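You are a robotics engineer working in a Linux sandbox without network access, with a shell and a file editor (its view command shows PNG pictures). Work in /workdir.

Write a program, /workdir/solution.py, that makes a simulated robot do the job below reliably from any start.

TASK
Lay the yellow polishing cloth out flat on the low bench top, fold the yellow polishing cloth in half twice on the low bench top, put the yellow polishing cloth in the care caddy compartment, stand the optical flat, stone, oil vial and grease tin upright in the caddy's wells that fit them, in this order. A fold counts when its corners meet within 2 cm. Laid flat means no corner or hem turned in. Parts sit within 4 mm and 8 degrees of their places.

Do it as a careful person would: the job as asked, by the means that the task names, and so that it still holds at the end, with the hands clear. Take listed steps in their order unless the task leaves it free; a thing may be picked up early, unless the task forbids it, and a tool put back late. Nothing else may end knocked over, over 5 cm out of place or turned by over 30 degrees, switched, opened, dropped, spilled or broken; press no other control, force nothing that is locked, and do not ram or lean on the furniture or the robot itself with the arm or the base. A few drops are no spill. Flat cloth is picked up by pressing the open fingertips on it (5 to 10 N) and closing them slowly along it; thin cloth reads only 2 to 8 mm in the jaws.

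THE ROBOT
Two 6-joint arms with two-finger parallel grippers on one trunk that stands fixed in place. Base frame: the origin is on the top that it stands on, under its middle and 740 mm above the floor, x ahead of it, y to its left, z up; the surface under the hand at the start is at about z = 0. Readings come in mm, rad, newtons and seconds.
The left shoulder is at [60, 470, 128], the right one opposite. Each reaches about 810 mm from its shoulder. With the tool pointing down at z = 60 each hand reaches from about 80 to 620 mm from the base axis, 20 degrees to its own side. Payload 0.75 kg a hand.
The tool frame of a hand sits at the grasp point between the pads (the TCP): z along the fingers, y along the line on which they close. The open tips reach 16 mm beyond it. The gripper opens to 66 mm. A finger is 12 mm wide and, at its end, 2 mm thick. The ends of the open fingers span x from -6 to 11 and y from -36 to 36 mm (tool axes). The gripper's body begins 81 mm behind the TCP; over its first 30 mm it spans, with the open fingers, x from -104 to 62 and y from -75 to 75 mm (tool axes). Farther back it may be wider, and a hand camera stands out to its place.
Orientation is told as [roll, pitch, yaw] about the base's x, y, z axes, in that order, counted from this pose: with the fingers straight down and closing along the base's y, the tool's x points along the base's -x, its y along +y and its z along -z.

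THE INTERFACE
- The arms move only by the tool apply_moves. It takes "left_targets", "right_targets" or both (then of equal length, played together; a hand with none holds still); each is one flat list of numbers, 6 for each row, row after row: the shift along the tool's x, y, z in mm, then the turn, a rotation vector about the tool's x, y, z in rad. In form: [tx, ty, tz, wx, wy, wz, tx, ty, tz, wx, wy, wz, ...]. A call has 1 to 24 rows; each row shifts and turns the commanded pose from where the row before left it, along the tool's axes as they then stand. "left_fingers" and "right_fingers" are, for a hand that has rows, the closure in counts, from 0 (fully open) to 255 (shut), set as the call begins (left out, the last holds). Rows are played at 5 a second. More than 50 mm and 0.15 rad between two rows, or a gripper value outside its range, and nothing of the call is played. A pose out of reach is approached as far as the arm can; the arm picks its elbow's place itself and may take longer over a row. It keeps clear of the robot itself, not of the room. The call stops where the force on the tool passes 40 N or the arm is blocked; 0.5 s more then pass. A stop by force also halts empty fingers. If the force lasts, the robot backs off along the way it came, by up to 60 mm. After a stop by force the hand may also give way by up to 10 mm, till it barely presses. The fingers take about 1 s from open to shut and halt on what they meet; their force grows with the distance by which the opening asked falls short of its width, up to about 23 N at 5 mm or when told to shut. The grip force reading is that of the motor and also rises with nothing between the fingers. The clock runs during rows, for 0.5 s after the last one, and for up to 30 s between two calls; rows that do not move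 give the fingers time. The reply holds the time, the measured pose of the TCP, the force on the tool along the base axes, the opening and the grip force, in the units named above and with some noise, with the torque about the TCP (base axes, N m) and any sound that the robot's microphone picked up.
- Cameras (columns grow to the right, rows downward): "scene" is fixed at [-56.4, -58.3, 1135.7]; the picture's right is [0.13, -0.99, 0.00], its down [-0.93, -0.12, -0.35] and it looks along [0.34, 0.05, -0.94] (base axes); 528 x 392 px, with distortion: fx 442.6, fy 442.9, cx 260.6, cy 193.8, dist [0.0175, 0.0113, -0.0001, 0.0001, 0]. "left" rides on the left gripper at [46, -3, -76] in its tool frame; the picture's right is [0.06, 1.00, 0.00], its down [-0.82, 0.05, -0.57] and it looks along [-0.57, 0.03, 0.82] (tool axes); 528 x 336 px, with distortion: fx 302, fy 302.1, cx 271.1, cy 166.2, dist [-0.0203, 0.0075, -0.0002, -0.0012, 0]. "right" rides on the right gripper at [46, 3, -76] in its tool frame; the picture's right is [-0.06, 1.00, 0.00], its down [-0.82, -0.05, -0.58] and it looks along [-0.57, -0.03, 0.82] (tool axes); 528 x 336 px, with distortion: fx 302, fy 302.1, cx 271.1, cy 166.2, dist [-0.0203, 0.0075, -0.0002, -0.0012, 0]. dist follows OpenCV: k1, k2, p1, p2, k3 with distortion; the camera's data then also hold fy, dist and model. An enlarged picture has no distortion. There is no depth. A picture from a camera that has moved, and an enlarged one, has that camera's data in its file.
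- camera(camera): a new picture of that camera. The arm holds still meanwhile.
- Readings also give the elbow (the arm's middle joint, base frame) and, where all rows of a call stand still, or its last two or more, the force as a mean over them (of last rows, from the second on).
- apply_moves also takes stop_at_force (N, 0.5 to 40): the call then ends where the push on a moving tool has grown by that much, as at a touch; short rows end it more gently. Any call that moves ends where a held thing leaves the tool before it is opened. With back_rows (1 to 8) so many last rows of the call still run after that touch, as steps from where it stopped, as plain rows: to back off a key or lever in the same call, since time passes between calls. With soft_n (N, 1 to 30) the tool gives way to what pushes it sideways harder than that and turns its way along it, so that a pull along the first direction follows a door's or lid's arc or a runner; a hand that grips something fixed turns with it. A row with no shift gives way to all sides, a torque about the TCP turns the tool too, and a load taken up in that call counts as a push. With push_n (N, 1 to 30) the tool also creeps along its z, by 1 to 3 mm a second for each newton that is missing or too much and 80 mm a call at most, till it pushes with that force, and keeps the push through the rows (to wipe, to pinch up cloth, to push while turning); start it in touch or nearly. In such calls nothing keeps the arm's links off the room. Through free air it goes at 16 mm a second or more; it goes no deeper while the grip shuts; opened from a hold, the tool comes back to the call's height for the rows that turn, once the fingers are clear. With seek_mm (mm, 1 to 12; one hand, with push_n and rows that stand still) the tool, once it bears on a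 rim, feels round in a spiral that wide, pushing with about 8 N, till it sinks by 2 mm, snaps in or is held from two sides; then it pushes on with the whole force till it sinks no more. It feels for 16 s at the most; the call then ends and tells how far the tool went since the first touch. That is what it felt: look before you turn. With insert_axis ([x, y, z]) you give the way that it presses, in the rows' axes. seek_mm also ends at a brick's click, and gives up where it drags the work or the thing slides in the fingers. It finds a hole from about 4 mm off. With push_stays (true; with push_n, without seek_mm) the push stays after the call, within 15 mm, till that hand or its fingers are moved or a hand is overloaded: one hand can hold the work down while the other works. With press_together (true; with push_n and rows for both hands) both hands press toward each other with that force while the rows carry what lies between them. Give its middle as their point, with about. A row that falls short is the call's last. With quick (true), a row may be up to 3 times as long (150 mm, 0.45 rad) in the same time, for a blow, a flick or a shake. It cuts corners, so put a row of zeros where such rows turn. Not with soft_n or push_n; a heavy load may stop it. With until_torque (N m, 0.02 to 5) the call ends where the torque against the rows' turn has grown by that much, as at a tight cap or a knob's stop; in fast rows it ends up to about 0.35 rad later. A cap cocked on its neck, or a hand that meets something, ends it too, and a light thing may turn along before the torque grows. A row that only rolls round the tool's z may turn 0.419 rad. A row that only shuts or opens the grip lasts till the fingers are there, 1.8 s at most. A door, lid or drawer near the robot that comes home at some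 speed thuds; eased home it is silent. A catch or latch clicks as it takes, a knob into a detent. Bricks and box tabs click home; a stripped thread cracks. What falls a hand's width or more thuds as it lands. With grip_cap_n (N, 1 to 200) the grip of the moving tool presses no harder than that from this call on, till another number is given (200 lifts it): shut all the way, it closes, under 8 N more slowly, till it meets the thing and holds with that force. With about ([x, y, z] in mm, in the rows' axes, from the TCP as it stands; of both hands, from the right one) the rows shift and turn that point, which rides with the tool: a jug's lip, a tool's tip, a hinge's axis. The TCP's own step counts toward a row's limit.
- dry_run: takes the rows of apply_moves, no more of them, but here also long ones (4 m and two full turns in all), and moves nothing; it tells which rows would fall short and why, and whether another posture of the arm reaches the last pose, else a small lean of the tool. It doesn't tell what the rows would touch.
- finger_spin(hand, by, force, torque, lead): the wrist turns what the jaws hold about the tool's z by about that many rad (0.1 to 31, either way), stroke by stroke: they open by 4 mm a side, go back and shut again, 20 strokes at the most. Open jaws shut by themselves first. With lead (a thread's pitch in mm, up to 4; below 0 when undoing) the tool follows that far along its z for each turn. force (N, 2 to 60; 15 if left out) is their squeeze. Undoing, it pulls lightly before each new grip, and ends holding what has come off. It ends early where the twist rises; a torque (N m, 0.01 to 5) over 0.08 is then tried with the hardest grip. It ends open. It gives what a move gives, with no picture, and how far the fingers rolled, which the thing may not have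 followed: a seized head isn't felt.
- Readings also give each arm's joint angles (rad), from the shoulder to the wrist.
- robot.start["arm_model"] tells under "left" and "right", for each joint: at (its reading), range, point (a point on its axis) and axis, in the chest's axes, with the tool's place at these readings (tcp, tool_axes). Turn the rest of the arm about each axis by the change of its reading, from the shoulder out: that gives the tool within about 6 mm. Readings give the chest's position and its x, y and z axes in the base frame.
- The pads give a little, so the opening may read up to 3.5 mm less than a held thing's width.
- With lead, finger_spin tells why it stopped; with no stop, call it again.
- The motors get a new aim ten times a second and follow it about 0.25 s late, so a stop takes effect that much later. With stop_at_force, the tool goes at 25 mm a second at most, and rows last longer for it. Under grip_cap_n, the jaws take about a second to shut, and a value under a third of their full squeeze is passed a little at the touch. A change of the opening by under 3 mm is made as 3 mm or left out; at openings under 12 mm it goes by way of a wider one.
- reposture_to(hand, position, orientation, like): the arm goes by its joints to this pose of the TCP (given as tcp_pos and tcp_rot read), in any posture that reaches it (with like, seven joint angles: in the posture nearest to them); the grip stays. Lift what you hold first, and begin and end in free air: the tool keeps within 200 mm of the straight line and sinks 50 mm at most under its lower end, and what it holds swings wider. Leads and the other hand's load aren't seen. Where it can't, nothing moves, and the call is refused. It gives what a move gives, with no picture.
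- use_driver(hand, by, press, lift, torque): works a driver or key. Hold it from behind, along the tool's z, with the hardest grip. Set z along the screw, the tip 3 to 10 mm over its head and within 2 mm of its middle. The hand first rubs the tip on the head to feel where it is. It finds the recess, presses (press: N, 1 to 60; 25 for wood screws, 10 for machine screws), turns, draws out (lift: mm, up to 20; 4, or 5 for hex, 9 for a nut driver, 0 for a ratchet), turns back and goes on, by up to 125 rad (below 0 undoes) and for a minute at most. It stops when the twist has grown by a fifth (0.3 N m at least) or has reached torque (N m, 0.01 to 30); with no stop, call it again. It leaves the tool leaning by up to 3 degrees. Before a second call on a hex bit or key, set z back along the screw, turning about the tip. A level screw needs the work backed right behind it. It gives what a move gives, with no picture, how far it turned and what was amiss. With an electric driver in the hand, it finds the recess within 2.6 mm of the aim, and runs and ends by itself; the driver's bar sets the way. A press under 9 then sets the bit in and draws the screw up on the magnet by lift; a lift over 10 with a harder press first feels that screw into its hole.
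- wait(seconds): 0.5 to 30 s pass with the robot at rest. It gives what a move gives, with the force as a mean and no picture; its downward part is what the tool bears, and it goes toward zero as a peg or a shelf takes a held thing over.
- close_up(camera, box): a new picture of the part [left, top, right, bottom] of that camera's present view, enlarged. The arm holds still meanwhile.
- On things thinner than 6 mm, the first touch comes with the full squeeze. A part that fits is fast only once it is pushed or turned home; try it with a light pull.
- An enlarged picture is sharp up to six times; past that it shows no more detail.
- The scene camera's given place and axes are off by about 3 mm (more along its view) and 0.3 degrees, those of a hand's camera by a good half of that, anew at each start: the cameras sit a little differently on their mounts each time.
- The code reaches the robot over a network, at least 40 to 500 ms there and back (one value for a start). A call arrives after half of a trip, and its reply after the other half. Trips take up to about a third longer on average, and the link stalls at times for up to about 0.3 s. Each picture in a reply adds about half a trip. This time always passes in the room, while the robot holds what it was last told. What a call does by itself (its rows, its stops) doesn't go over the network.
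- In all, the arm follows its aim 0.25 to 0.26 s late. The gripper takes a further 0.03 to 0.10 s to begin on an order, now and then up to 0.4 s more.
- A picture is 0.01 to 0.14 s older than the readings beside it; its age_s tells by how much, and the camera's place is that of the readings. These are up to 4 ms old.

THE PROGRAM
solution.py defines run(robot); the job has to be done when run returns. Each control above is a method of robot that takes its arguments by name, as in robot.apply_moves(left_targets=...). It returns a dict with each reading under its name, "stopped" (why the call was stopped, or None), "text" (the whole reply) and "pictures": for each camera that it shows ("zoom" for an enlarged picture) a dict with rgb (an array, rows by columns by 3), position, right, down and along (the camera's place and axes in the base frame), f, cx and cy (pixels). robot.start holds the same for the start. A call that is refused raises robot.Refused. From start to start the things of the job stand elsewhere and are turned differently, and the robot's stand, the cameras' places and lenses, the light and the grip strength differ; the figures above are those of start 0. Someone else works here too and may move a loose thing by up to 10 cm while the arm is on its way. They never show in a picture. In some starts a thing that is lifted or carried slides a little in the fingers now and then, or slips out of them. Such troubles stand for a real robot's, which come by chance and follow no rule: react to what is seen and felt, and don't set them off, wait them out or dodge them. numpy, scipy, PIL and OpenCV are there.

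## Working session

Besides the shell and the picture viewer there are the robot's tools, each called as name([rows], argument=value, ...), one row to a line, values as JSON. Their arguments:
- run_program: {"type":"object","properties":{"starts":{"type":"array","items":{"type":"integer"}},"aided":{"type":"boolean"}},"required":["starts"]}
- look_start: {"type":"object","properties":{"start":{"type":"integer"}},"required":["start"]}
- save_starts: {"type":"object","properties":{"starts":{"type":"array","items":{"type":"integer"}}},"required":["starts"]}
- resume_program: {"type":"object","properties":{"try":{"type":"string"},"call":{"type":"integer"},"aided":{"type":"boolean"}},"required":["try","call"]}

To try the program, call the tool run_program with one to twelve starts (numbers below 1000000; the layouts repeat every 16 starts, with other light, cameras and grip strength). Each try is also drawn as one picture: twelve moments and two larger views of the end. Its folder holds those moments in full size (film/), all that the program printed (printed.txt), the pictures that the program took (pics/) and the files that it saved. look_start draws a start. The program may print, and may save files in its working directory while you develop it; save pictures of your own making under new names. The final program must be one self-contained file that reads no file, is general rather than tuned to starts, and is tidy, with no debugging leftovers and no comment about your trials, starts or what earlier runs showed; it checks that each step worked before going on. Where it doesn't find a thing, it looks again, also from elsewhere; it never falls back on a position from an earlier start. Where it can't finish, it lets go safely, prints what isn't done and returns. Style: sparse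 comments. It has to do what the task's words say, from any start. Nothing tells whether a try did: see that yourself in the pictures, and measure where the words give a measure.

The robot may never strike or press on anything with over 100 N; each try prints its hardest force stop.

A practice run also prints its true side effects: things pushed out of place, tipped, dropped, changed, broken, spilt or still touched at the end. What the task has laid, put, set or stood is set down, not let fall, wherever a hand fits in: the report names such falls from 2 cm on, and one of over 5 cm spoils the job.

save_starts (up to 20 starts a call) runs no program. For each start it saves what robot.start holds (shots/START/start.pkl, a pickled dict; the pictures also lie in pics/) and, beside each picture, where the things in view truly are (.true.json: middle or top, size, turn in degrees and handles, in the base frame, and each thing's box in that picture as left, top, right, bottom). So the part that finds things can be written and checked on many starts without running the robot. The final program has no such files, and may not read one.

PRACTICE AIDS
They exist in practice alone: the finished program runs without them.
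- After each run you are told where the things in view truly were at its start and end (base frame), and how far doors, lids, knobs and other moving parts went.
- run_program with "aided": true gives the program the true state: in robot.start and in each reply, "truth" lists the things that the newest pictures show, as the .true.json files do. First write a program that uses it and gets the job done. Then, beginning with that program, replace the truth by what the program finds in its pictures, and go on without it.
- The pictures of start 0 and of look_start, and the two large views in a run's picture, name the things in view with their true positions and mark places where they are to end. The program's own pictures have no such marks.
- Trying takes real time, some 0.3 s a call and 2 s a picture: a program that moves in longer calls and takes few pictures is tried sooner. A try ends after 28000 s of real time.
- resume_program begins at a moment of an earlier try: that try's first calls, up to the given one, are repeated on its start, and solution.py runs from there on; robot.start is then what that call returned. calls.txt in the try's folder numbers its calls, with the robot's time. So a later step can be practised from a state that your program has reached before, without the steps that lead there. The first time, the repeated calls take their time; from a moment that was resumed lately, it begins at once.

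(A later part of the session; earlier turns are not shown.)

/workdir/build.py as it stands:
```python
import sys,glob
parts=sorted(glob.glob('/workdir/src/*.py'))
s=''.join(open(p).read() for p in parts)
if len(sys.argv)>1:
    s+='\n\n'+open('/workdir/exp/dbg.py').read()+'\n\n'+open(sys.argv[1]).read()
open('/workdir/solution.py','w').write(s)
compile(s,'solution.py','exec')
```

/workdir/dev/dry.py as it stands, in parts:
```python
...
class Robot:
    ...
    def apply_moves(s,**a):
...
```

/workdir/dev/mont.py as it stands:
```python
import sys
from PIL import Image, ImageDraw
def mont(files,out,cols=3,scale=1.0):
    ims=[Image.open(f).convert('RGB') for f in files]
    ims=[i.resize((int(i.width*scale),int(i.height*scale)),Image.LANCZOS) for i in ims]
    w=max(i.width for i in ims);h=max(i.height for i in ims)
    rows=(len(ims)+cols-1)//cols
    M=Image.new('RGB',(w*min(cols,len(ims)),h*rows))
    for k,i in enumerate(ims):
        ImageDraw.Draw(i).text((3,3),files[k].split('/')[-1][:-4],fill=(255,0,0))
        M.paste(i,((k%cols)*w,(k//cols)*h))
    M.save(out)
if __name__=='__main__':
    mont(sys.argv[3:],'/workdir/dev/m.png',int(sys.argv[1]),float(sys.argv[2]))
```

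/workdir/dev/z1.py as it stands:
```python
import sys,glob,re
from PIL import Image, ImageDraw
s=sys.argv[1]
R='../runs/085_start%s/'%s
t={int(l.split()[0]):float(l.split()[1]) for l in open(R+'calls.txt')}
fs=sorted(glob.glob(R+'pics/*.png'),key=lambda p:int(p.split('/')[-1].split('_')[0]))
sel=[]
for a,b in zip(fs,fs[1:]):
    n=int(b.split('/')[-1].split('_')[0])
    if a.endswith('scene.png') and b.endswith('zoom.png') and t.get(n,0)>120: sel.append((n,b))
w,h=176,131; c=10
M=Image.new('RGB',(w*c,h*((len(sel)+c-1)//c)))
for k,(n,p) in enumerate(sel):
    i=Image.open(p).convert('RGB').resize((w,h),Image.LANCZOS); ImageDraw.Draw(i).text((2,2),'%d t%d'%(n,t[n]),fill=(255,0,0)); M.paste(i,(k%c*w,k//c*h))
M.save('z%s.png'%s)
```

run_program(starts=[68,69,70,71,72,73,74,75,76,77], aided=false)

```text
start 68: the program ran to its end; ended at 4029 s after 1811 calls; force stops 1, the hardest at 40 N; side effects: none; picture: runs/087_start68/film.png
truly, at the start (base frame, mm): yellow polishing cloth middle [447.0, 386.0, 19.0], its own corners [[493.0, 380.0, 1.0], [451.0, 470.0, 1.0], [510.0, 340.0, 1.0], [386.0, 249.0, 1.0]], 22% lying open; low bench top top [180.0, -150.0, 0.0], turned 90.0 degrees; care caddy compartment top [344.0, -243.0, 5.0], turned -13.0 degrees; wooden care caddy middle [352.0, -209.0, 11.0], turned -13.0 degrees; round optical flat middle [231.0, 529.0, 22.0], turned -2.0 degrees; red deburring stone middle [124.0, 329.0, 17.0], turned 177.0 degrees; small oil vial middle [206.0, 187.0, 14.0], turned 173.0 degrees; small grease tin middle [226.0, 366.0, 36.0], turned 158.0 degrees; grey care kit board middle [194.0, 357.0, 9.0], turned 81.0 degrees
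truly, at the end (base frame, mm): yellow polishing cloth middle [314.0, 14.0, 8.0], its own corners [[224.0, -140.0, 2.0], [165.0, 137.0, 1.0], [427.0, 148.0, 1.0], [447.0, -75.0, 1.0]], 66% lying open; low bench top top [180.0, -150.0, 0.0], turned 90.0 degrees; care caddy compartment top [342.0, -243.0, 5.0], turned -12.0 degrees; wooden care caddy middle [350.0, -209.0, 11.0], turned -12.0 degrees; round optical flat middle [231.0, 529.0, 22.0], turned -2.0 degrees; red deburring stone middle [124.0, 329.0, 17.0], turned 177.0 degrees; small oil vial middle [206.0, 187.0, 14.0], turned 173.0 degrees; small grease tin middle [226.0, 366.0, 36.0], turned 158.0 degrees; grey care kit board middle [194.0, 357.0, 9.0], turned 81.0 degrees
The cloth's corners lie about 23 mm apart on the bench.
The cloth's corners lie about 32 mm apart on the bench.
The cloth's corners lie about 51 mm apart on the bench.
The cloth's corners lie about 48 mm apart on the bench.
The cloth's corners lie about 24 mm apart on the bench.
Stopped: the time allowed is used up
Not done: cloth laid flat, folded and put in the compartment; flat in its well; stone in its well; vial in its well; tin in its well

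start 69: the program ran to its end; ended at 2756 s after 1464 calls; force stops 1, the hardest at 41 N; side effects: none; picture: runs/087_start69/film.png
truly, at the start (base frame, mm): yellow polishing cloth middle [487.0, 410.0, 19.0], its own corners [[534.0, 422.0, 1.0], [481.0, 524.0, 1.0], [548.0, 389.0, 8.0], [447.0, 286.0, 1.0]], 21% lying open; low bench top top [230.0, -200.0, 0.0], turned 90.0 degrees; care caddy compartment top [359.0, -232.0, 5.0], turned -152.0 degrees; wooden care caddy middle [375.0, -263.0, 11.0], turned -152.0 degrees; round optical flat middle [297.0, 409.0, 25.0], turned 175.0 degrees; red deburring stone middle [246.0, 251.0, 9.0], turned 9.0 degrees; small oil vial middle [178.0, 306.0, 54.0], turned 43.0 degrees; small grease tin middle [205.0, 390.0, 36.0], turned 99.0 degrees; grey care kit board middle [218.0, 356.0, 9.0], turned 70.0 degrees
truly, at the end (base frame, mm): yellow polishing cloth middle [365.0, -244.0, 12.0], its own corners [[399.0, -139.0, 9.0], [392.0, -144.0, 17.0], [406.0, -148.0, 15.0], [402.0, -145.0, 8.0]], 25% lying open; low bench top top [230.0, -200.0, 0.0], turned 90.0 degrees; care caddy compartment top [359.0, -231.0, 5.0], turned -152.0 degrees; wooden care caddy middle [376.0, -262.0, 11.0], turned -152.0 degrees; round optical flat middle [502.0, -323.0, 21.0], turned 60.0 degrees; red deburring stone middle [448.0, -350.0, 22.0], turned -152.0 degrees; small oil vial middle [401.0, -377.0, 41.0], turned -32.0 degrees; small grease tin middle [351.0, -403.0, 23.0], turned -9.0 degrees; grey care kit board middle [216.0, 356.0, 9.0], turned 69.0 degrees
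The cloth's corners lie about 18 mm apart on the bench.
The cloth's corners lie about 14 mm apart in the compartment.
Done.

start 70: the program ran to its end; ended at 3059 s after 1689 calls; force stops 0; side effects: none; picture: runs/087_start70/film.png
truly, at the start (base frame, mm): yellow polishing cloth middle [459.0, 325.0, 19.0], its own corners [[507.0, 325.0, 1.0], [455.0, 419.0, 1.0], [518.0, 327.0, 14.0], [424.0, 189.0, 1.0]], 21% lying open; low bench top top [230.0, -200.0, 0.0], turned 90.0 degrees; care caddy compartment top [388.0, -300.0, 5.0], turned -84.0 degrees; wooden care caddy middle [423.0, -296.0, 11.0], turned -84.0 degrees; round optical flat middle [293.0, 235.0, 34.0], turned 90.0 degrees; red deburring stone middle [229.0, 220.0, 35.0], turned -28.0 degrees; small oil vial middle [217.0, 144.0, 14.0], turned -70.0 degrees; small grease tin middle [269.0, 310.0, 36.0], turned 144.0 degrees; grey care kit board middle [251.0, 276.0, 9.0], turned 110.0 degrees
truly, at the end (base frame, mm): yellow polishing cloth middle [392.0, -59.0, 4.0], its own corners [[548.0, -168.0, 1.0], [548.0, 78.0, 11.0], [241.0, 98.0, 3.0], [244.0, -198.0, 10.0]], 87% lying open; low bench top top [230.0, -200.0, 0.0], turned 90.0 degrees; care caddy compartment top [390.0, -302.0, 5.0], turned -84.0 degrees; wooden care caddy middle [425.0, -298.0, 11.0], turned -84.0 degrees; round optical flat middle [293.0, 235.0, 34.0], turned 90.0 degrees; red deburring stone middle [229.0, 220.0, 35.0], turned -28.0 degrees; small oil vial middle [217.0, 144.0, 14.0], turned -70.0 degrees; small grease tin middle [269.0, 310.0, 36.0], turned 144.0 degrees
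Trouble: a hand did not get to its place
Trouble: a hand did not get to its place
Trouble: a hand did not get to its place
Trouble: a hand did not get to its place
Trouble: a hand did not get to its place
Trouble: a hand did not get to its place
Trouble: a hand did not get to its place
Trouble: a hand did not get to its place
Trouble: a hand did not get to its place
Trouble: a hand did not get to its place
Trouble: a hand did not get to its place
Trouble: a hand did not get to its place
Trouble: a hand did not get to its place
Trouble: a hand did not get to its place
Trouble: a hand did not get to its place
Trouble: a hand did not get to its place
Trouble: a hand did not get to its place
Trouble: a hand did not get to its place
Trouble: a hand did not get to its place
Trouble: a hand did not get to its place
Trouble: a hand did not get to its place
Trouble: a hand did not get to its place
Trouble: a hand did not get to its place
Trouble: a hand did not get to its place
Trouble: a hand did not get to its place
Trouble: a hand did not get to its place
Trouble: a hand did not get to its place
Trouble: a hand did not get to its place
Trouble: a hand did not get to its place
Trouble: a hand did not get to its place
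The cloth's corners lie about 20 mm apart on the bench.
Trouble: a hand did not get to its place
Trouble: a hand did not get to its place
Trouble: a hand did not get to its place
Trouble: a hand did not get to its place
Trouble: a hand did not get to its place
Trouble: a hand did not get to its place
Trouble: a hand did not get to its place
Trouble: a hand did not get to its place
Trouble: a hand did not get to its place
Trouble: a hand did not get to its place
The cloth's corners lie about 25 mm apart on the bench.
Trouble: a hand did not get to its place
Trouble: a hand did not get to its place
Trouble: a hand did not get to its place
Trouble: a hand did not get to its place
Trouble: a hand did not get to its place
Trouble: a hand did not get to its place
Trouble: a hand did not get to its place
Trouble: a hand did not get to its place
Trouble: a hand did not get to its place
Trouble: a hand did not get to its place
Trouble: a hand did not get to its place
Trouble: a hand did not get to its place
Trouble: a hand did not get to its place
Trouble: a hand did not get to its place
Stopped: a hand did not get to its place
Not done: cloth laid flat, folded and put in the compartment; flat in its well; stone in its well; vial in its well; tin in its well

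start 71: the program ran to its end; ended at 878 s after 547 calls; force stops 0; side effects: none; picture: runs/087_start71/film.png
truly, at the start (base frame, mm): yellow polishing cloth middle [481.0, 404.0, 17.0], its own corners [[524.0, 398.0, 1.0], [473.0, 495.0, 1.0], [560.0, 425.0, 12.0], [405.0, 276.0, 1.0]], 22% lying open; low bench top top [230.0, -150.0, 0.0], turned 90.0 degrees; care caddy compartment top [348.0, -211.0, 5.0], turned -69.0 degrees; wooden care caddy middle [381.0, -198.0, 11.0], turned -69.0 degrees; round optical flat middle [273.0, 523.0, 34.0], turned 160.0 degrees; red deburring stone middle [248.0, 340.0, 29.0], turned 69.0 degrees; small oil vial middle [398.0, 316.0, 14.0], turned -96.0 degrees; small grease tin middle [389.0, 512.0, 18.0], turned 95.0 degrees; grey care kit board middle [304.0, 427.0, 9.0], turned 89.0 degrees
truly, at the end (base frame, mm): yellow polishing cloth middle [337.0, -216.0, 12.0], its own corners [[361.0, -114.0, 10.0], [371.0, -123.0, 12.0], [371.0, -111.0, 6.0], [369.0, -110.0, 9.0]], 24% lying open; low bench top top [230.0, -150.0, 0.0], turned 90.0 degrees; care caddy compartment top [347.0, -210.0, 5.0], turned -69.0 degrees; wooden care caddy middle [380.0, -197.0, 11.0], turned -69.0 degrees; round optical flat middle [452.0, -78.0, 21.0], turned 46.0 degrees; red deburring stone middle [476.0, -136.0, 22.0], turned 111.0 degrees; small oil vial middle [494.0, -186.0, 41.0], turned 64.0 degrees; small grease tin middle [515.0, -240.0, 23.0], turned 167.0 degrees; grey care kit board middle [304.0, 427.0, 9.0], turned 89.0 degrees
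The cloth's corners lie about 10 mm apart on the bench.
The cloth's corners lie about 13 mm apart in the compartment.
Done.

start 72: the program ran to its end; ended at 3994 s after 1779 calls; force stops 0; side effects: none; picture: runs/087_start72/film.png
truly, at the start (base frame, mm): yellow polishing cloth middle [527.0, 373.0, 22.0], its own corners [[572.0, 365.0, 1.0], [553.0, 469.0, 1.0], [581.0, 357.0, 1.0], [474.0, 273.0, 1.0]], 21% lying open; low bench top top [230.0, -200.0, 0.0], turned 90.0 degrees; care caddy compartment top [439.0, -254.0, 5.0], turned 20.0 degrees; wooden care caddy middle [427.0, -221.0, 11.0], turned 20.0 degrees; round optical flat middle [241.0, 474.0, 34.0], turned 18.0 degrees; red deburring stone middle [242.0, 312.0, 35.0], turned 78.0 degrees; small oil vial middle [303.0, 415.0, 54.0], turned 60.0 degrees; small grease tin middle [247.0, 367.0, 36.0], turned 119.0 degrees; grey care kit board middle [249.0, 346.0, 9.0], turned 78.0 degrees
truly, at the end (base frame, mm): yellow polishing cloth middle [338.0, -20.0, 7.0], its own corners [[490.0, -45.0, 3.0], [233.0, -181.0, 1.0], [198.0, 116.0, 1.0], [489.0, 55.0, 2.0]], 61% lying open; low bench top top [230.0, -200.0, 0.0], turned 90.0 degrees; care caddy compartment top [437.0, -258.0, 5.0], turned 20.0 degrees; wooden care caddy middle [425.0, -225.0, 11.0], turned 20.0 degrees; round optical flat middle [241.0, 474.0, 34.0], turned 18.0 degrees; red deburring stone middle [242.0, 312.0, 35.0], turned 78.0 degrees; small oil vial middle [303.0, 415.0, 54.0], turned 60.0 degrees; small grease tin middle [247.0, 367.0, 36.0], turned 119.0 degrees
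The cloth's corners lie about 105 mm apart on the bench.
The cloth's corners lie about 20 mm apart on the bench.
The cloth's corners lie about 23 mm apart on the bench.
The cloth's corners lie about 26 mm apart on the bench.
The cloth's corners lie about 23 mm apart on the bench.
Stopped: the time allowed is used up
Not done: cloth laid flat, folded and put in the compartment; flat in its well; stone in its well; vial in its well; tin in its well

start 73: the program ran to its end; ended at 1486 s after 824 calls; force stops 1, the hardest at 48 N; side effects: none; picture: runs/087_start73/film.png
truly, at the start (base frame, mm): yellow polishing cloth middle [509.0, 318.0, 18.0], its own corners [[553.0, 319.0, 1.0], [501.0, 398.0, 1.0], [573.0, 329.0, 5.0], [446.0, 218.0, 1.0]], 22% lying open; low bench top top [230.0, -200.0, 0.0], turned 90.0 degrees; care caddy compartment top [442.0, -281.0, 5.0], turned -8.0 degrees; wooden care caddy middle [447.0, -246.0, 11.0], turned -8.0 degrees; round optical flat middle [258.0, 430.0, 34.0], turned 174.0 degrees; red deburring stone middle [308.0, 295.0, 9.0], turned 164.0 degrees; small oil vial middle [202.0, 218.0, 54.0], turned 142.0 degrees; small grease tin middle [173.0, 361.0, 18.0], turned -105.0 degrees; grey care kit board middle [241.0, 320.0, 9.0], turned 74.0 degrees
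truly, at the end (base frame, mm): yellow polishing cloth middle [443.0, -286.0, 11.0], its own corners [[372.0, -202.0, 9.0], [378.0, -209.0, 6.0], [386.0, -198.0, 11.0], [370.0, -211.0, 10.0]], 25% lying open; low bench top top [230.0, -200.0, 0.0], turned 90.0 degrees; care caddy compartment top [442.0, -280.0, 5.0], turned -9.0 degrees; wooden care caddy middle [447.0, -245.0, 11.0], turned -9.0 degrees; round optical flat middle [381.0, -121.0, 21.0], turned 90.0 degrees; red deburring stone middle [443.0, -130.0, 22.0], turned 171.0 degrees; small oil vial middle [494.0, -140.0, 41.0], turned 103.0 degrees; small grease tin middle [553.0, -146.0, 23.0], turned -41.0 degrees
The cloth's corners lie about 18 mm apart on the bench.
The cloth's corners lie about 16 mm apart in the compartment.
Done.

start 74: the program ran to its end; ended at 805 s after 516 calls; force stops 0; side effects: none; picture: runs/087_start74/film.png
truly, at the start (base frame, mm): yellow polishing cloth middle [547.0, 367.0, 21.0], its own corners [[584.0, 370.0, 1.0], [526.0, 456.0, 1.0], [608.0, 385.0, 8.0], [496.0, 216.0, 1.0]], 21% lying open; low bench top top [230.0, -200.0, 0.0], turned 90.0 degrees; care caddy compartment top [353.0, -81.0, 5.0], turned -148.0 degrees; wooden care caddy middle [372.0, -111.0, 11.0], turned -148.0 degrees; round optical flat middle [296.0, 234.0, 34.0], turned 40.0 degrees; red deburring stone middle [199.0, 304.0, 9.0], turned -63.0 degrees; small oil vial middle [297.0, 400.0, 54.0], turned 77.0 degrees; small grease tin middle [234.0, 376.0, 36.0], turned 35.0 degrees; grey care kit board middle [272.0, 359.0, 9.0], turned 91.0 degrees
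truly, at the end (base frame, mm): yellow polishing cloth middle [362.0, -91.0, 9.0], its own corners [[395.0, 14.0, 8.0], [388.0, 9.0, 11.0], [395.0, 7.0, 11.0], [397.0, 10.0, 6.0]], 27% lying open; low bench top top [230.0, -200.0, 0.0], turned 90.0 degrees; care caddy compartment top [353.0, -83.0, 5.0], turned -147.0 degrees; wooden care caddy middle [372.0, -112.0, 11.0], turned -147.0 degrees; round optical flat middle [504.0, -160.0, 21.0], turned -17.0 degrees; red deburring stone middle [452.0, -194.0, 22.0], turned 33.0 degrees; small oil vial middle [407.0, -223.0, 41.0], turned -24.0 degrees; small grease tin middle [359.0, -254.0, 23.0], turned -51.0 degrees; grey care kit board middle [272.0, 359.0, 9.0], turned 91.0 degrees
The cloth's corners lie about 13 mm apart on the bench.
The cloth's corners lie about 8 mm apart in the compartment.
Done.

start 75: the program ran to its end; ended at 1318 s after 724 calls; force stops 0; side effects: none; picture: runs/087_start75/film.png
truly, at the start (base frame, mm): yellow polishing cloth middle [522.0, 449.0, 20.0], its own corners [[570.0, 465.0, 1.0], [501.0, 567.0, 1.0], [591.0, 447.0, 1.0], [498.0, 327.0, 1.0]], 21% lying open; low bench top top [230.0, -150.0, 0.0], turned 90.0 degrees; care caddy compartment top [347.0, -239.0, 5.0], turned -73.0 degrees; wooden care caddy middle [381.0, -229.0, 11.0], turned -73.0 degrees; round optical flat middle [204.0, 520.0, 22.0], turned -155.0 degrees; red deburring stone middle [325.0, 322.0, 9.0], turned 34.0 degrees; small oil vial middle [229.0, 326.0, 54.0], turned 146.0 degrees; small grease tin middle [256.0, 382.0, 36.0], turned 87.0 degrees; grey care kit board middle [255.0, 354.0, 9.0], turned 87.0 degrees
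truly, at the end (base frame, mm): yellow polishing cloth middle [342.0, -234.0, 9.0], its own corners [[381.0, -139.0, 13.0], [380.0, -136.0, 6.0], [381.0, -132.0, 10.0], [377.0, -138.0, 12.0]], 26% lying open; low bench top top [230.0, -150.0, 0.0], turned 90.0 degrees; care caddy compartment top [346.0, -237.0, 5.0], turned -73.0 degrees; wooden care caddy middle [379.0, -227.0, 11.0], turned -73.0 degrees; round optical flat middle [461.0, -114.0, 21.0], turned -126.0 degrees; red deburring stone middle [481.0, -173.0, 22.0], turned -73.0 degrees; small oil vial middle [495.0, -224.0, 41.0], turned 73.0 degrees; small grease tin middle [221.0, 36.0, 18.0], turned 152.0 degrees; grey care kit board middle [255.0, 354.0, 9.0], turned 87.0 degrees
The cloth's corners lie about 8 mm apart on the bench.
The cloth's corners lie about 10 mm apart in the compartment.
Trouble: the tin is not to be seen
Trouble: the tin is not to be seen
Trouble: the tin is not to be seen
Stopped: the tin is not to be seen
Not done: tin in its well

start 76: the program ran to its end; ended at 1518 s after 878 calls; force stops 0; side effects: none; picture: runs/087_start76/film.png
truly, at the start (base frame, mm): yellow polishing cloth middle [537.0, 314.0, 21.0], its own corners [[583.0, 315.0, 1.0], [539.0, 408.0, 1.0], [586.0, 314.0, 78.0], [463.0, 174.0, 1.0]], 22% lying open; care caddy compartment top [452.0, -345.0, 5.0], turned 11.0 degrees; wooden care caddy middle [445.0, -310.0, 11.0], turned 11.0 degrees; round optical flat middle [390.0, 338.0, 22.0], turned -69.0 degrees; red deburring stone middle [284.0, 301.0, 35.0], turned 160.0 degrees; small oil vial middle [398.0, 271.0, 14.0], turned -76.0 degrees; small grease tin middle [293.0, 377.0, 36.0], turned 104.0 degrees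; grey care kit board middle [300.0, 350.0, 9.0], turned 104.0 degrees
truly, at the end (base frame, mm): yellow polishing cloth middle [454.0, -341.0, 11.0], its own corners [[364.0, -284.0, 6.0], [363.0, -283.0, 7.0], [364.0, -286.0, 14.0], [378.0, -278.0, 15.0]], 25% lying open; low bench top top [280.0, -200.0, 0.0], turned 90.0 degrees; care caddy compartment top [449.0, -348.0, 5.0], turned 10.0 degrees; wooden care caddy middle [443.0, -313.0, 11.0], turned 10.0 degrees; round optical flat middle [342.0, -217.0, 21.0], turned 126.0 degrees; red deburring stone middle [401.0, -208.0, 22.0], turned -169.0 degrees; small oil vial middle [455.0, -197.0, 41.0], turned 96.0 degrees; small grease tin middle [512.0, -187.0, 23.0], turned 28.0 degrees
The cloth's corners lie about 23 mm apart on the bench.
The cloth's corners lie about 18 mm apart on the bench.
The cloth's corners lie about 19 mm apart in the compartment.
Done.

start 77: the program ran to its end; ended at 1321 s after 697 calls; force stops 0; side effects: none; picture: runs/087_start77/film.png
truly, at the start (base frame, mm): yellow polishing cloth middle [487.0, 368.0, 18.0], its own corners [[530.0, 388.0, 1.0], [440.0, 444.0, 1.0], [528.0, 427.0, 6.0], [465.0, 230.0, 1.0]], 22% lying open; low bench top top [230.0, -200.0, 0.0], turned 90.0 degrees; care caddy compartment top [374.0, -143.0, 5.0], turned -127.0 degrees; wooden care caddy middle [402.0, -163.0, 11.0], turned -127.0 degrees; round optical flat middle [306.0, 417.0, 22.0], turned 101.0 degrees; red deburring stone middle [194.0, 228.0, 9.0], turned 41.0 degrees; small oil vial middle [338.0, 328.0, 14.0], turned -78.0 degrees; small grease tin middle [213.0, 377.0, 36.0], turned 155.0 degrees; grey care kit board middle [253.0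, 295.0, 9.0], turned 101.0 degrees
truly, at the end (base frame, mm): yellow polishing cloth middle [383.0, -146.0, 12.0], its own corners [[377.0, -37.0, 7.0], [380.0, -40.0, 12.0], [386.0, -41.0, 12.0], [380.0, -40.0, 6.0]], 24% lying open; low bench top top [230.0, -200.0, 0.0], turned 90.0 degrees; care caddy compartment top [376.0, -141.0, 5.0], turned -126.0 degrees; wooden care caddy middle [404.0, -162.0, 11.0], turned -126.0 degrees; round optical flat middle [545.0, -159.0, 21.0], turned -121.0 degrees; red deburring stone middle [506.0, -211.0, 22.0], turned 54.0 degrees; small oil vial middle [478.0, -253.0, 41.0], turned 50.0 degrees; small grease tin middle [444.0, -300.0, 23.0], turned 76.0 degrees
The cloth's corners lie about 12 mm apart on the bench.
The cloth's corners lie about 13 mm apart in the compartment.
Done.
```

```bash
cd /workdir/dev; python3 z1.py 70 2>/dev/null; sed -i 's/085_start/087_start/' z1.py; python3 z1.py 70; python3 z1.py 68; cd ../runs; sed -n 60,330p 087_start70/calls.txt | awk '{printf "%s:%s:%s ", $1,$2,substr($4,1,3)} END {print ""}' | cut -c1-4500; ls 087_start75/pics/*.png | xargs -n1 basename | awk -F_ '$1>440' | tr '\n' ' '
```

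```text
60:83.8:app 61:85.3:app 62:86.6:app 63:90.7:app 64:91.8:app 65:91.9:cam 66:92.4:clo 67:92.6:cam 68:92.9:clo 69:98.3:app 70:99.5:app 71:100.8:app 72:101.7:app 73:103.8:app 74:110.5:app 75:111.5:app 76:117.0:app 77:120.5:app 78:121.6:app 79:123.1:app 80:129.2:app 81:130.2:app 82:131.3:app 83:131.4:cam 84:133.8:app 85:134.9:app 86:135.1:cam 87:136.7:app 88:137.9:app 89:139.1:app 90:140.7:app 91:143.7:app 92:146.4:app 93:148.7:app 94:150.1:app 95:153.4:app 96:154.9:app 97:158.4:app 98:159.5:app 99:159.7:cam 100:162.0:app 101:163.2:app 102:163.3:cam 103:164.9:app 104:166.0:app 105:167.1:app 106:168.6:app 107:171.8:app 108:177.4:app 109:182.8:app 110:183.7:app 111:185.4:app 112:187.1:app 113:192.7:app 114:193.8:app 115:194.8:app 116:195.0:cam 117:195.3:clo 118:201.4:app 119:203.0:app 120:204.1:app 121:205.2:app 122:206.3:app 123:207.2:app 124:208.1:app 125:213.6:app 126:215.7:app 127:216.8:app 128:217.0:cam 129:217.4:clo 130:217.7:cam 131:218.0:clo 132:223.8:app 133:225.1:app 134:226.4:app 135:227.4:app 136:229.5:app 137:231.6:app 138:238.3:app 139:245.0:app 140:246.2:app 141:247.3:app 142:251.2:app 143:253.5:app 144:259.0:app 145:260.5:app 146:262.0:app 147:263.5:app 148:266.8:app 149:268.0:app 150:269.3:app 151:270.6:app 152:272.3:app 153:273.6:app 154:274.7:app 155:280.3:app 156:281.6:app 157:282.7:app 158:282.8:cam 159:283.1:clo 160:289.6:app 161:290.8:app 162:292.3:app 163:293.6:app 164:294.5:app 165:296.2:app 166:298.1:app 167:299.2:app 168:300.5:app 169:302.1:app 170:303.5:app 171:304.4:app 172:305.3:app 173:307.0:app 174:308.3:app 175:313.7:app 176:314.8:app 177:315.9:app 178:317.3:app 179:318.6:app 180:324.1:app 181:325.2:app 182:326.2:app 183:326.4:cam 184:326.8:clo 185:327.1:cam 186:327.4:clo 187:333.4:app 188:334.3:app 189:335.4:app 190:336.4:app 191:337.5:app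 192:338.5:app 193:340.0:app 194:341.3:app 195:346.4:app 196:347.5:app 197:349.1:app 198:350.4:app 199:355.5:app 200:356.6:app 201:356.7:cam 202:357.2:clo 203:357.5:cam 204:357.8:clo 205:364.0:app 206:364.9:app 207:365.8:app 208:366.7:app 209:367.6:app 210:368.5:app 211:370.0:app 212:371.4:app 213:376.5:app 214:377.6:app 215:379.1:app 216:380.4:app 217:385.4:app 218:386.5:app 219:386.7:cam 220:387.1:clo 221:387.4:cam 222:387.6:clo 223:393.8:app 224:394.7:app 225:395.6:app 226:396.7:app 227:398.0:app 228:399.7:app 229:401.0:app 230:406.1:app 231:407.1:app 232:408.8:app 233:410.1:app 234:415.0:app 235:416.1:app 236:416.2:cam 237:416.6:clo 238:416.9:cam 239:417.2:clo 240:423.4:app 241:424.5:app 242:425.4:app 243:426.4:app 244:427.3:app 245:428.4:app 246:429.9:app 247:431.2:app 248:436.4:app 249:437.5:app 250:439.0:app 251:440.2:app 252:445.3:app 253:446.4:app 254:446.5:cam 255:447.0:clo 256:447.2:cam 257:447.5:clo 258:453.6:app 259:454.5:app 260:455.4:app 261:456.5:app 262:458.0:app 263:458.9:app 264:460.5:app 265:461.9:app 266:467.0:app 267:468.1:app 268:469.8:app 269:471.0:app 270:476.1:app 271:477.2:app 272:477.4:cam 273:477.8:clo 274:478.1:cam 275:478.3:clo 276:484.3:app 277:485.4:app 278:486.3:app 279:487.2:app 280:488.2:app 281:489.5:app 282:490.4:app 283:492.1:app 284:493.4:app 285:498.5:app 286:499.6:app 287:501.4:app 288:502.7:app 289:507.4:app 290:508.5:app 291:508.6:cam 292:509.1:clo 293:509.4:cam 294:509.6:clo 295:516.2:app 296:517.0:app 297:517.9:app 298:519.7:app 299:521.0:app 300:521.9:app 301:523.6:app 302:525.2:app 303:526.1:app 304:527.0:app 305:527.9:app 306:528.8:app 307:529.6:app 308:530.5:app 309:531.8:app 310:533.5:app 311:534.6:app 312:535.5:app 313:537.0:app 314:538.3:app 315:543.2:app 316:544.2:app 317:545.7:app 318:547.0:app 319:551.7:app 320:552.7:app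 321:552.9:cam 322:553.3:clo 323:553.5:cam 324:553.8:clo 325:559.8:app 326:560.7:app 327:561.6:app 328:562.4:app 329:563.5:app 330:564.6:app 
441_right.png 445_right.png 456_scene.png 457_zoom.png 458_zoom.png 459_scene.png 460_zoom.png 464_left.png 467_left.png 470_left.png 476_left.png 480_left.png 491_scene.png 492_zoom.png 496_right.png 502_right.png 506_right.png 515_scene.png 516_zoom.png 517_zoom.png 518_scene.png 519_zoom.png 523_left.png 527_left.png 530_left.png 536_left.png 547_scene.png 548_zoom.png 549_scene.png 550_zoom.png 551_zoom.png 552_zoom.png 553_zoom.png 554_scene.png 555_zoom.png 556_zoom.png 557_zoom.png 558_zoom.png 559_zoom.png 560_zoom.png 561_zoom.png 562_zoom.png 563_zoom.png 564_zoom.png 565_zoom.png 566_zoom.png 567_zoom.png 568_zoom.png 569_zoom.png 570_zoom.png 571_zoom.png 572_zoom.png 573_zoom.png 574_zoom.png 575_zoom.png 576_zoom.png 577_zoom.png 578_zoom.png 579_zoom.png 580_zoom.png 584_left.png 587_left.png 590_left.png 596_left.png 602_left.png 612_scene.png 613_zoom.png 617_right.png 623_right.png 632_scene.png 633_zoom.png 637_left.png 640_left.png 644_scene.png 645_zoom.png 646_zoom.png 647_zoom.png 648_zoom.png 652_left.png 655_left.png 659_scene.png 660_zoom.png 661_zoom.png 662_zoom.png 663_zoom.png 664_zoom.png 665_zoom.png 666_zoom.png 667_zoom.png 668_zoom.png 669_zoom.png 670_zoom.png 671_zoom.png 672_zoom.png 673_zoom.png 674_zoom.png 675_zoom.png 676_zoom.png 677_zoom.png 678_zoom.png 679_zoom.png 680_zoom.png 681_zoom.png 682_zoom.png 683_zoom.png 684_zoom.png 685_zoom.png 686_scene.png 687_zoom.png 688_scene.png 689_scene.png 690_zoom.png 691_zoom.png 692_zoom.png 693_zoom.png 694_zoom.png 695_zoom.png 696_zoom.png 697_zoom.png 698_zoom.png 699_zoom.png 700_zoom.png 701_zoom.png 702_zoom.png 703_zoom.png 704_zoom.png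 705_zoom.png 706_zoom.png 707_zoom.png 708_zoom.png 709_zoom.png 710_zoom.png 711_zoom.png 712_zoom.png 713_zoom.png 714_zoom.png 715_zoom.png 716_scene.png 717_zoom.png 718_scene.png 719_scene.png 720_zoom.png 721_zoom.png 722_zoom.png 723_zoom.png 724_zoom.png 725_zoom.png 726_zoom.png 727_zoom.png 728_zoom.png 729_zoom.png 730_zoom.png 731_zoom.png 732_zoom.png 733_zoom.png 734_zoom.png 735_zoom.png 736_zoom.png 737_zoom.png 738_zoom.png 739_zoom.png 740_zoom.png 741_zoom.png 742_zoom.png 743_zoom.png 744_zoom.png 745_zoom.png 746_scene.png 747_zoom.png 748_scene.png 749_scene.png 750_zoom.png 753_right.png 765_scene.png 766_zoom.png 767_scene.png 768_zoom.png 769_zoom.png 770_zoom.png 771_zoom.png 
```

View /workdir/runs/087_start70/film.png

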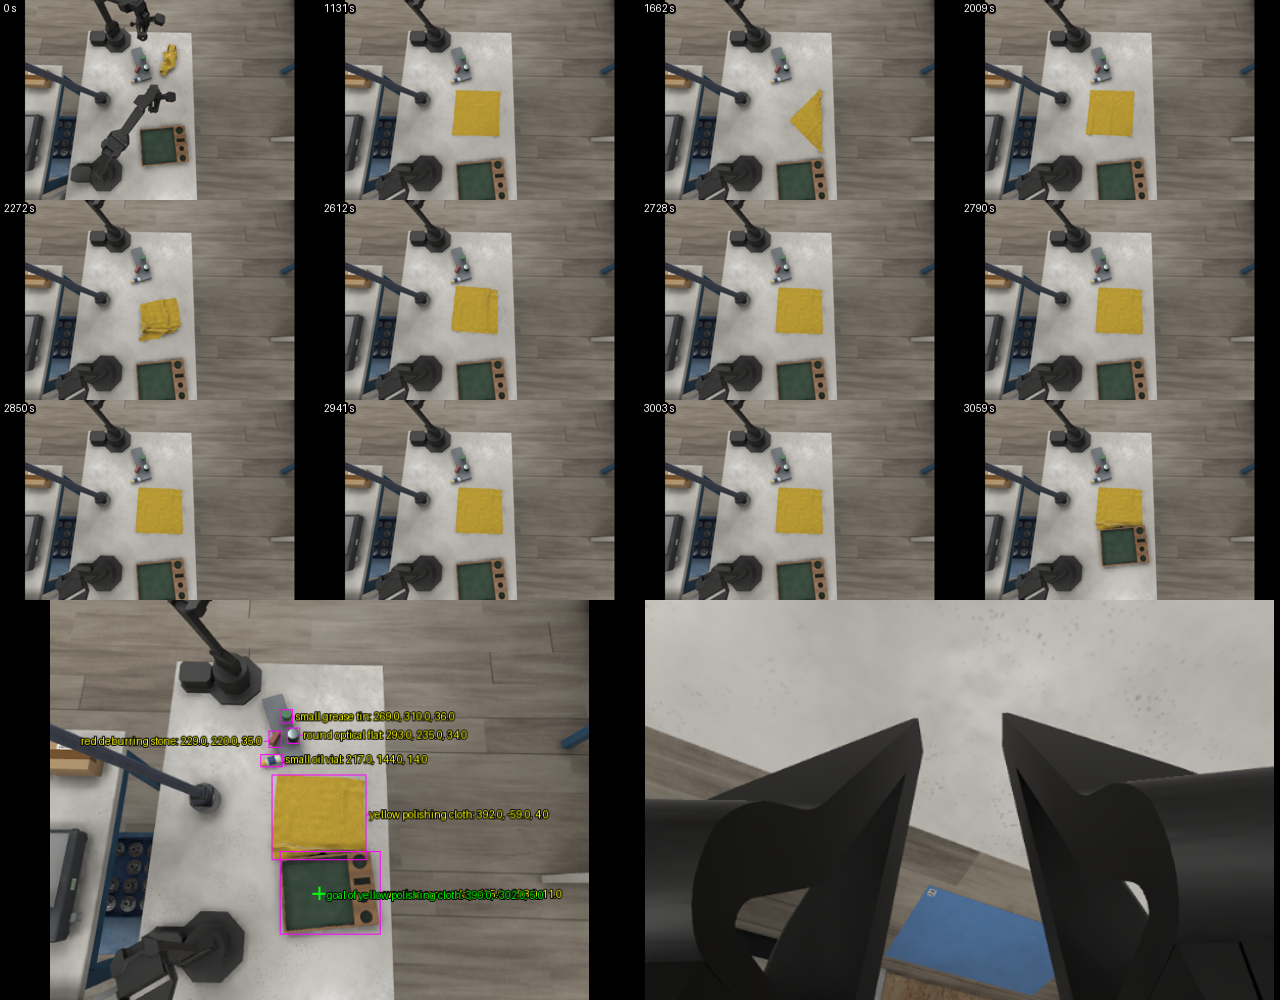

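View /workdir/dev/z70.png

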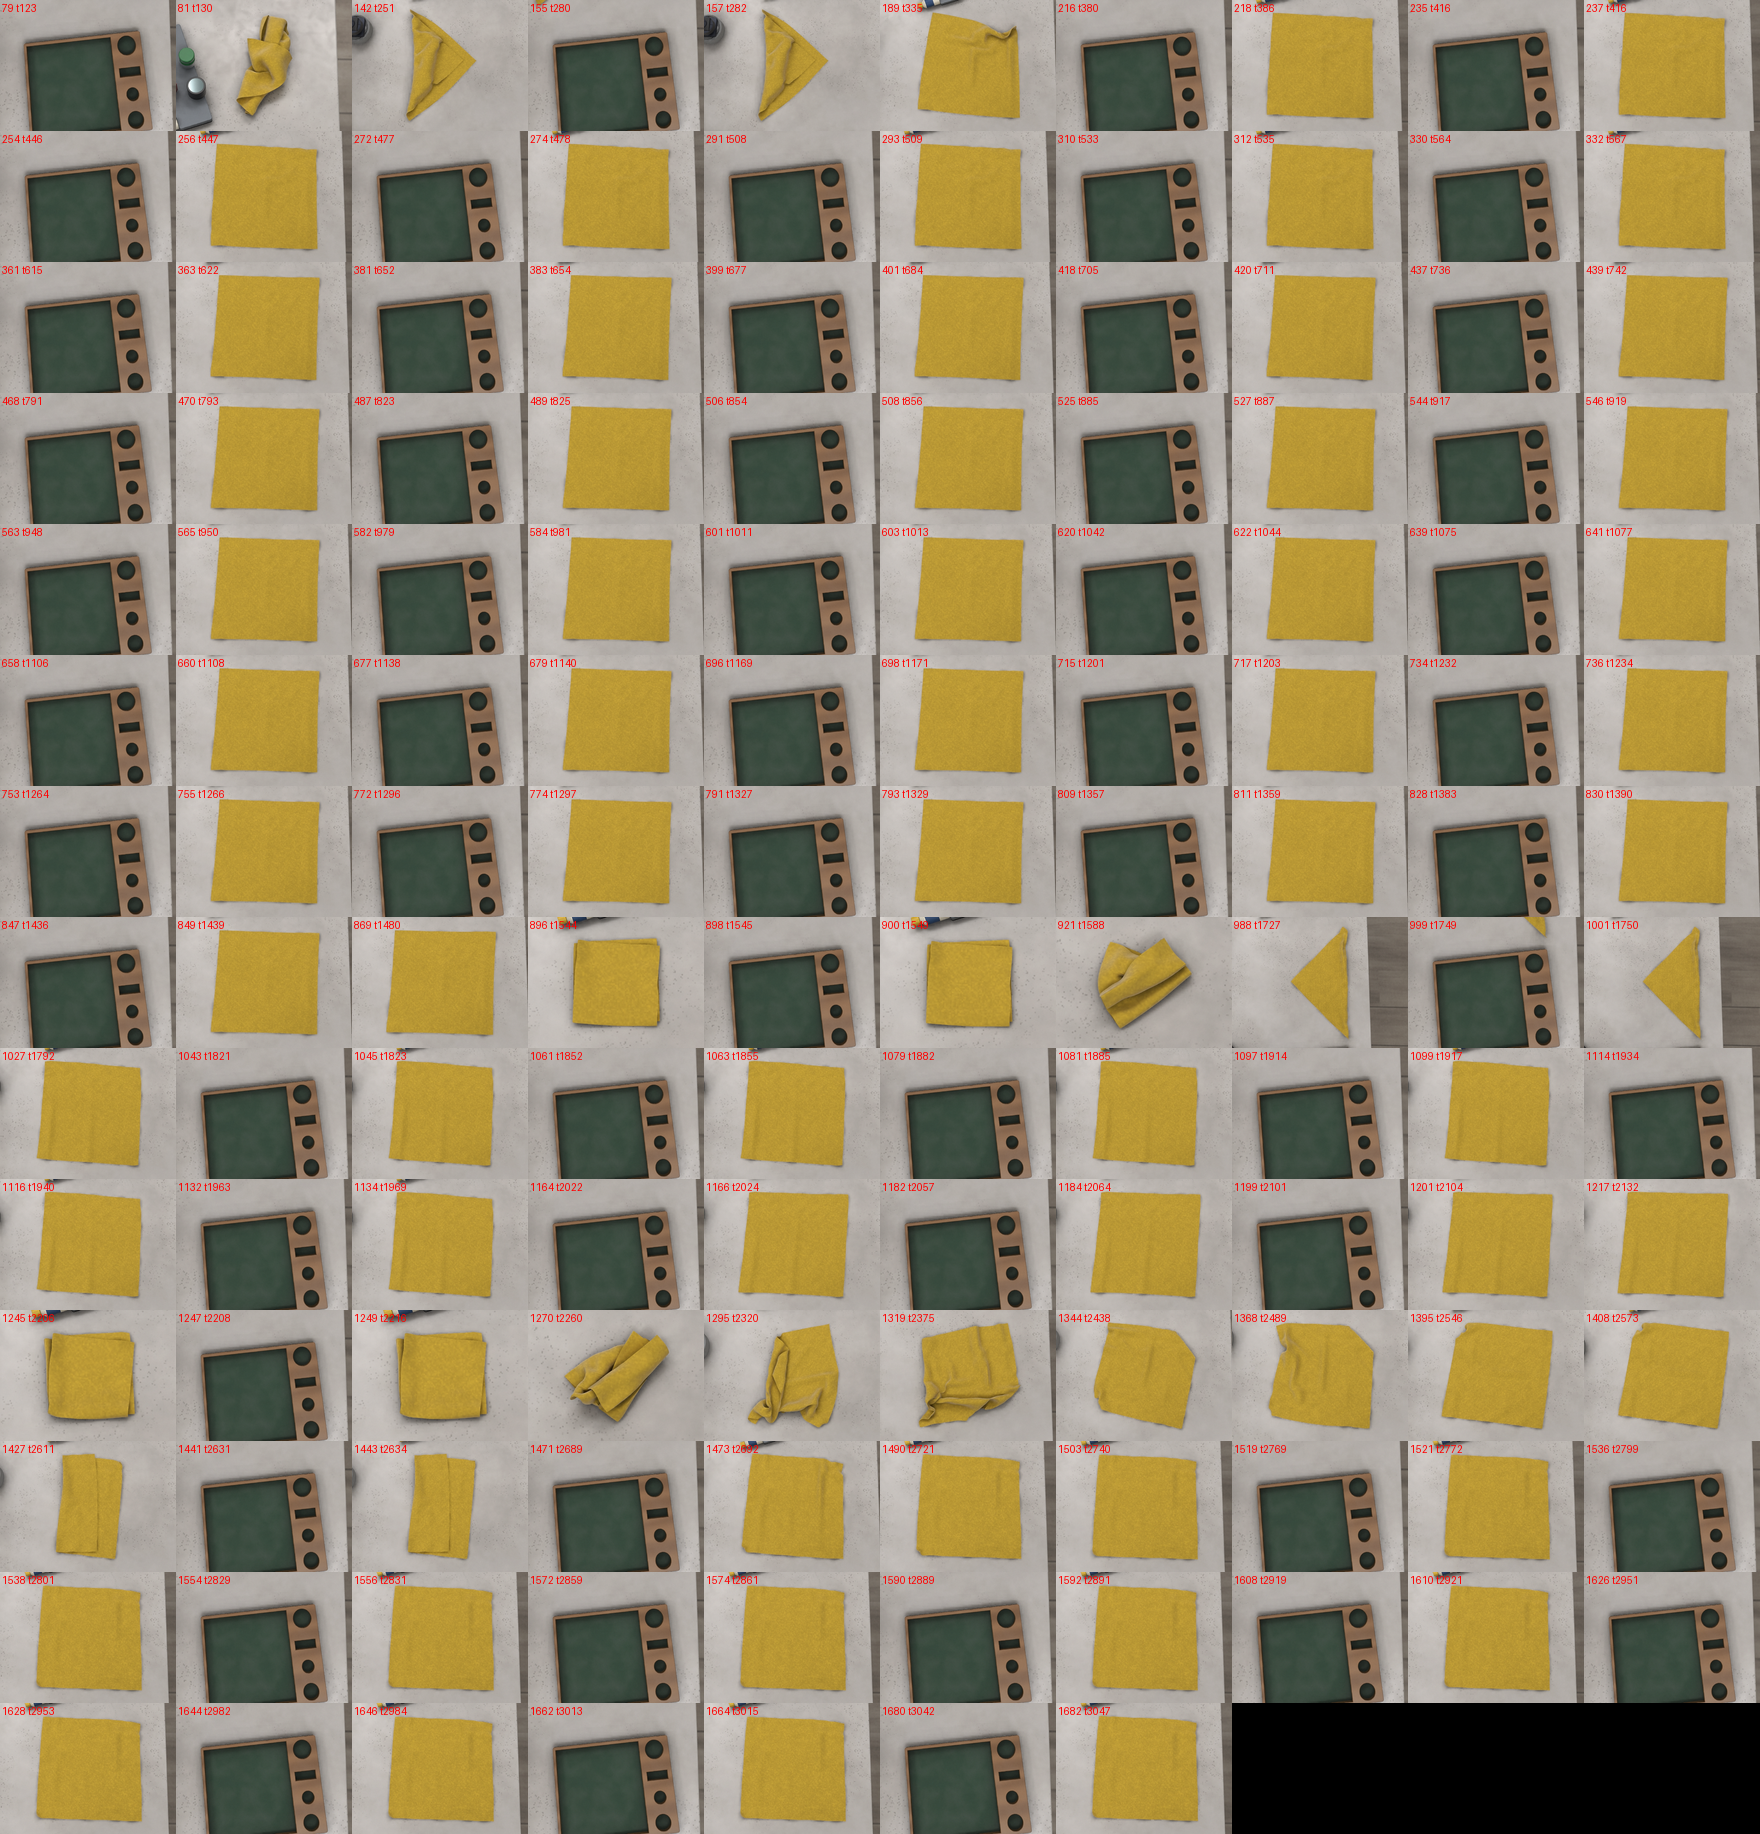

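```bash
cd /workdir; cat > solution.py <<'E'
import numpy as np
def run(robot):
    print(robot.start["text"][:1500])
    for rows in ([0,0,-10,0,0,0]*3,[0,0,10,0,0,0]*3):
        r = robot.apply_moves(left_targets=rows, right_targets=rows)
        print(r["stopped"], r["time_s"], r["left_tcp_pos"], r["right_tcp_pos"], r["left_tcp_rot"], r["right_tcp_rot"])
E
cd dev; python3 mont.py 4 0.8 ../runs/087_start75/pics/{617_right,623_right,633_zoom,637_left,640_left,652_left,655_left,659_scene}.png
```

```text
(no output)
```

View /workdir/dev/m.png

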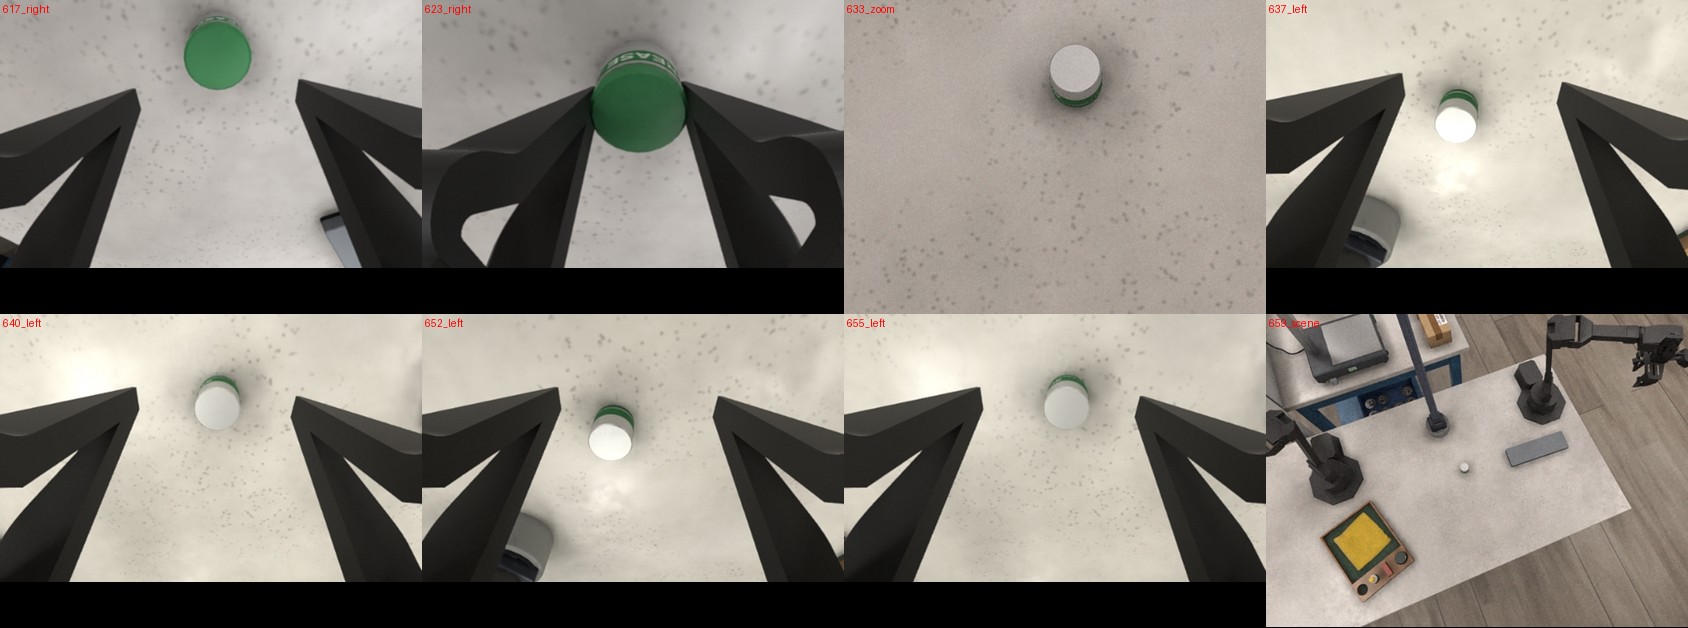

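resume_program(try="087_start70", call=120, aided=true)

```text
start 70: the program ran to its end; ended at 207 s after 2 calls; force stops 0; side effects: none; picture: runs/088_start70/film.png
truly, at the start (base frame, mm): yellow polishing cloth middle [459.0, 325.0, 19.0], its own corners [[507.0, 325.0, 1.0], [455.0, 419.0, 1.0], [518.0, 327.0, 14.0], [424.0, 189.0, 1.0]], 21% lying open; low bench top top [230.0, -200.0, 0.0], turned 90.0 degrees; care caddy compartment top [388.0, -300.0, 5.0], turned -84.0 degrees; wooden care caddy middle [423.0, -296.0, 11.0], turned -84.0 degrees; round optical flat middle [293.0, 235.0, 34.0], turned 90.0 degrees; red deburring stone middle [229.0, 220.0, 35.0], turned -28.0 degrees; small oil vial middle [217.0, 144.0, 14.0], turned -70.0 degrees; small grease tin middle [269.0, 310.0, 36.0], turned 144.0 degrees; grey care kit board middle [251.0, 276.0, 9.0], turned 110.0 degrees
truly, at the end (base frame, mm): yellow polishing cloth middle [272.0, -110.0, 10.0], its own corners [[386.0, -101.0, 3.0], [185.0, 81.0, 20.0], [434.0, -103.0, 1.0], [204.0, -317.0, 6.0]], 52% lying open; low bench top top [230.0, -200.0, 0.0], turned 90.0 degrees; care caddy compartment top [377.0, -515.0, 5.0], turned -83.0 degrees; wooden care caddy middle [411.0, -510.0, 11.0], turned -83.0 degrees; round optical flat middle [293.0, 235.0, 34.0], turned 90.0 degrees; red deburring stone middle [229.0, 220.0, 35.0], turned -28.0 degrees; small oil vial middle [217.0, 144.0, 14.0], turned -70.0 degrees; grey care kit board middle [251.0, 276.0, 9.0], turned 110.0 degrees
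time_s: 204.1
left_tcp_pos: [398.6, -72.8, 120.1]
left_tcp_rot: [-0.031, -0.473, -1.738]
left_wrist_force: [7.1, -9.2, -0.1]
left_torque: [0.15, 0.02, -0.03]
left_grip_width: 47.7
left_grip_force: 0.1
left_joint angles: [0.901, 1.009, 0.0, 0.358, 0.368, 1.475, -0.824]
left_elbow: [237.0, 246.0, 236.9]
left hand out of reach, approached as far as the arm can: row 2 (row 2: the arm is stretched; short by 18.0 mm and 0.017 rad)
right_tcp_pos: [209.9, -263.7, 138.5]
right_tcp_rot: [0.009, -0.042, 0.619]
right_wrist_force: [-2.3, -2.3, -0.9]
right_torque: [-0.15, 0.06, -0.03]
right_grip_width: 48.0
right_grip_force: 0.0
right_joint angles: [0.946, -0.321, 0.0, 2.21, -0.005, 1.213, 0.328]
right_elbow: [37.8, -500.9, 430.9]
left joints allow a turn about the tool's z of: [2.269, -3.84]
right joints allow a turn about the tool's z of: [2.618, -3.316]
chest position: [-0.0, 0.0, 128.1]
chest axes: [[1.0, 0.0, 0.0], [0.0, 1.0, 0.0], [0.0, 0.0, 1.0]]
None 205.4 [402.1, -60.5, 143.9] [210.8, -263.1, 164.4] [-0.033, -0.473, -1.735] [0.012, -0.037, 0.62]
None 206.6 [399.3, -70.0, 138.5] [213.1, -259.9, 143.7] [-0.016, -0.489, -1.743] [0.018, -0.056, 0.618]
```

```bash
cd /workdir; python3 build.py; sed -n 1,58p runs/087_start70/calls.txt | awk '{printf "%s:%s:%s ", $1,$2,substr($4,1,3)} END {print ""}'
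```

```text
1:0.1:cam 2:5.8:app 3:6.8:app 4:7.0:cam 5:7.3:cam 6:8.3:clo 7:8.6:cam 8:8.8:clo 9:9.1:clo 10:9.3:clo 11:9.6:clo 12:9.8:clo 13:10.1:clo 14:10.3:clo 15:10.6:clo 16:10.8:clo 17:11.0:clo 18:17.6:app 19:18.6:app 20:18.8:cam 21:19.1:cam 22:23.0:app 23:24.1:app 24:24.3:cam 25:28.3:app 26:29.4:app 27:29.5:cam 28:35.2:app 29:36.3:app 30:41.8:app 31:42.8:app 32:43.9:app 33:44.1:cam 34:44.4:cam 35:48.4:app 36:49.4:app 37:49.6:cam 38:54.7:app 39:55.8:app 40:55.9:cam 41:61.9:app 42:64.3:app 43:65.4:app 44:65.6:cam 45:66.6:clo 46:67.0:clo 47:67.3:clo 48:67.5:clo 49:67.8:clo 50:69.0:cam 51:69.5:clo 52:73.2:app 53:74.5:app 54:74.7:cam 55:76.1:app 56:77.0:app 57:78.0:app 58:79.5:app 
```

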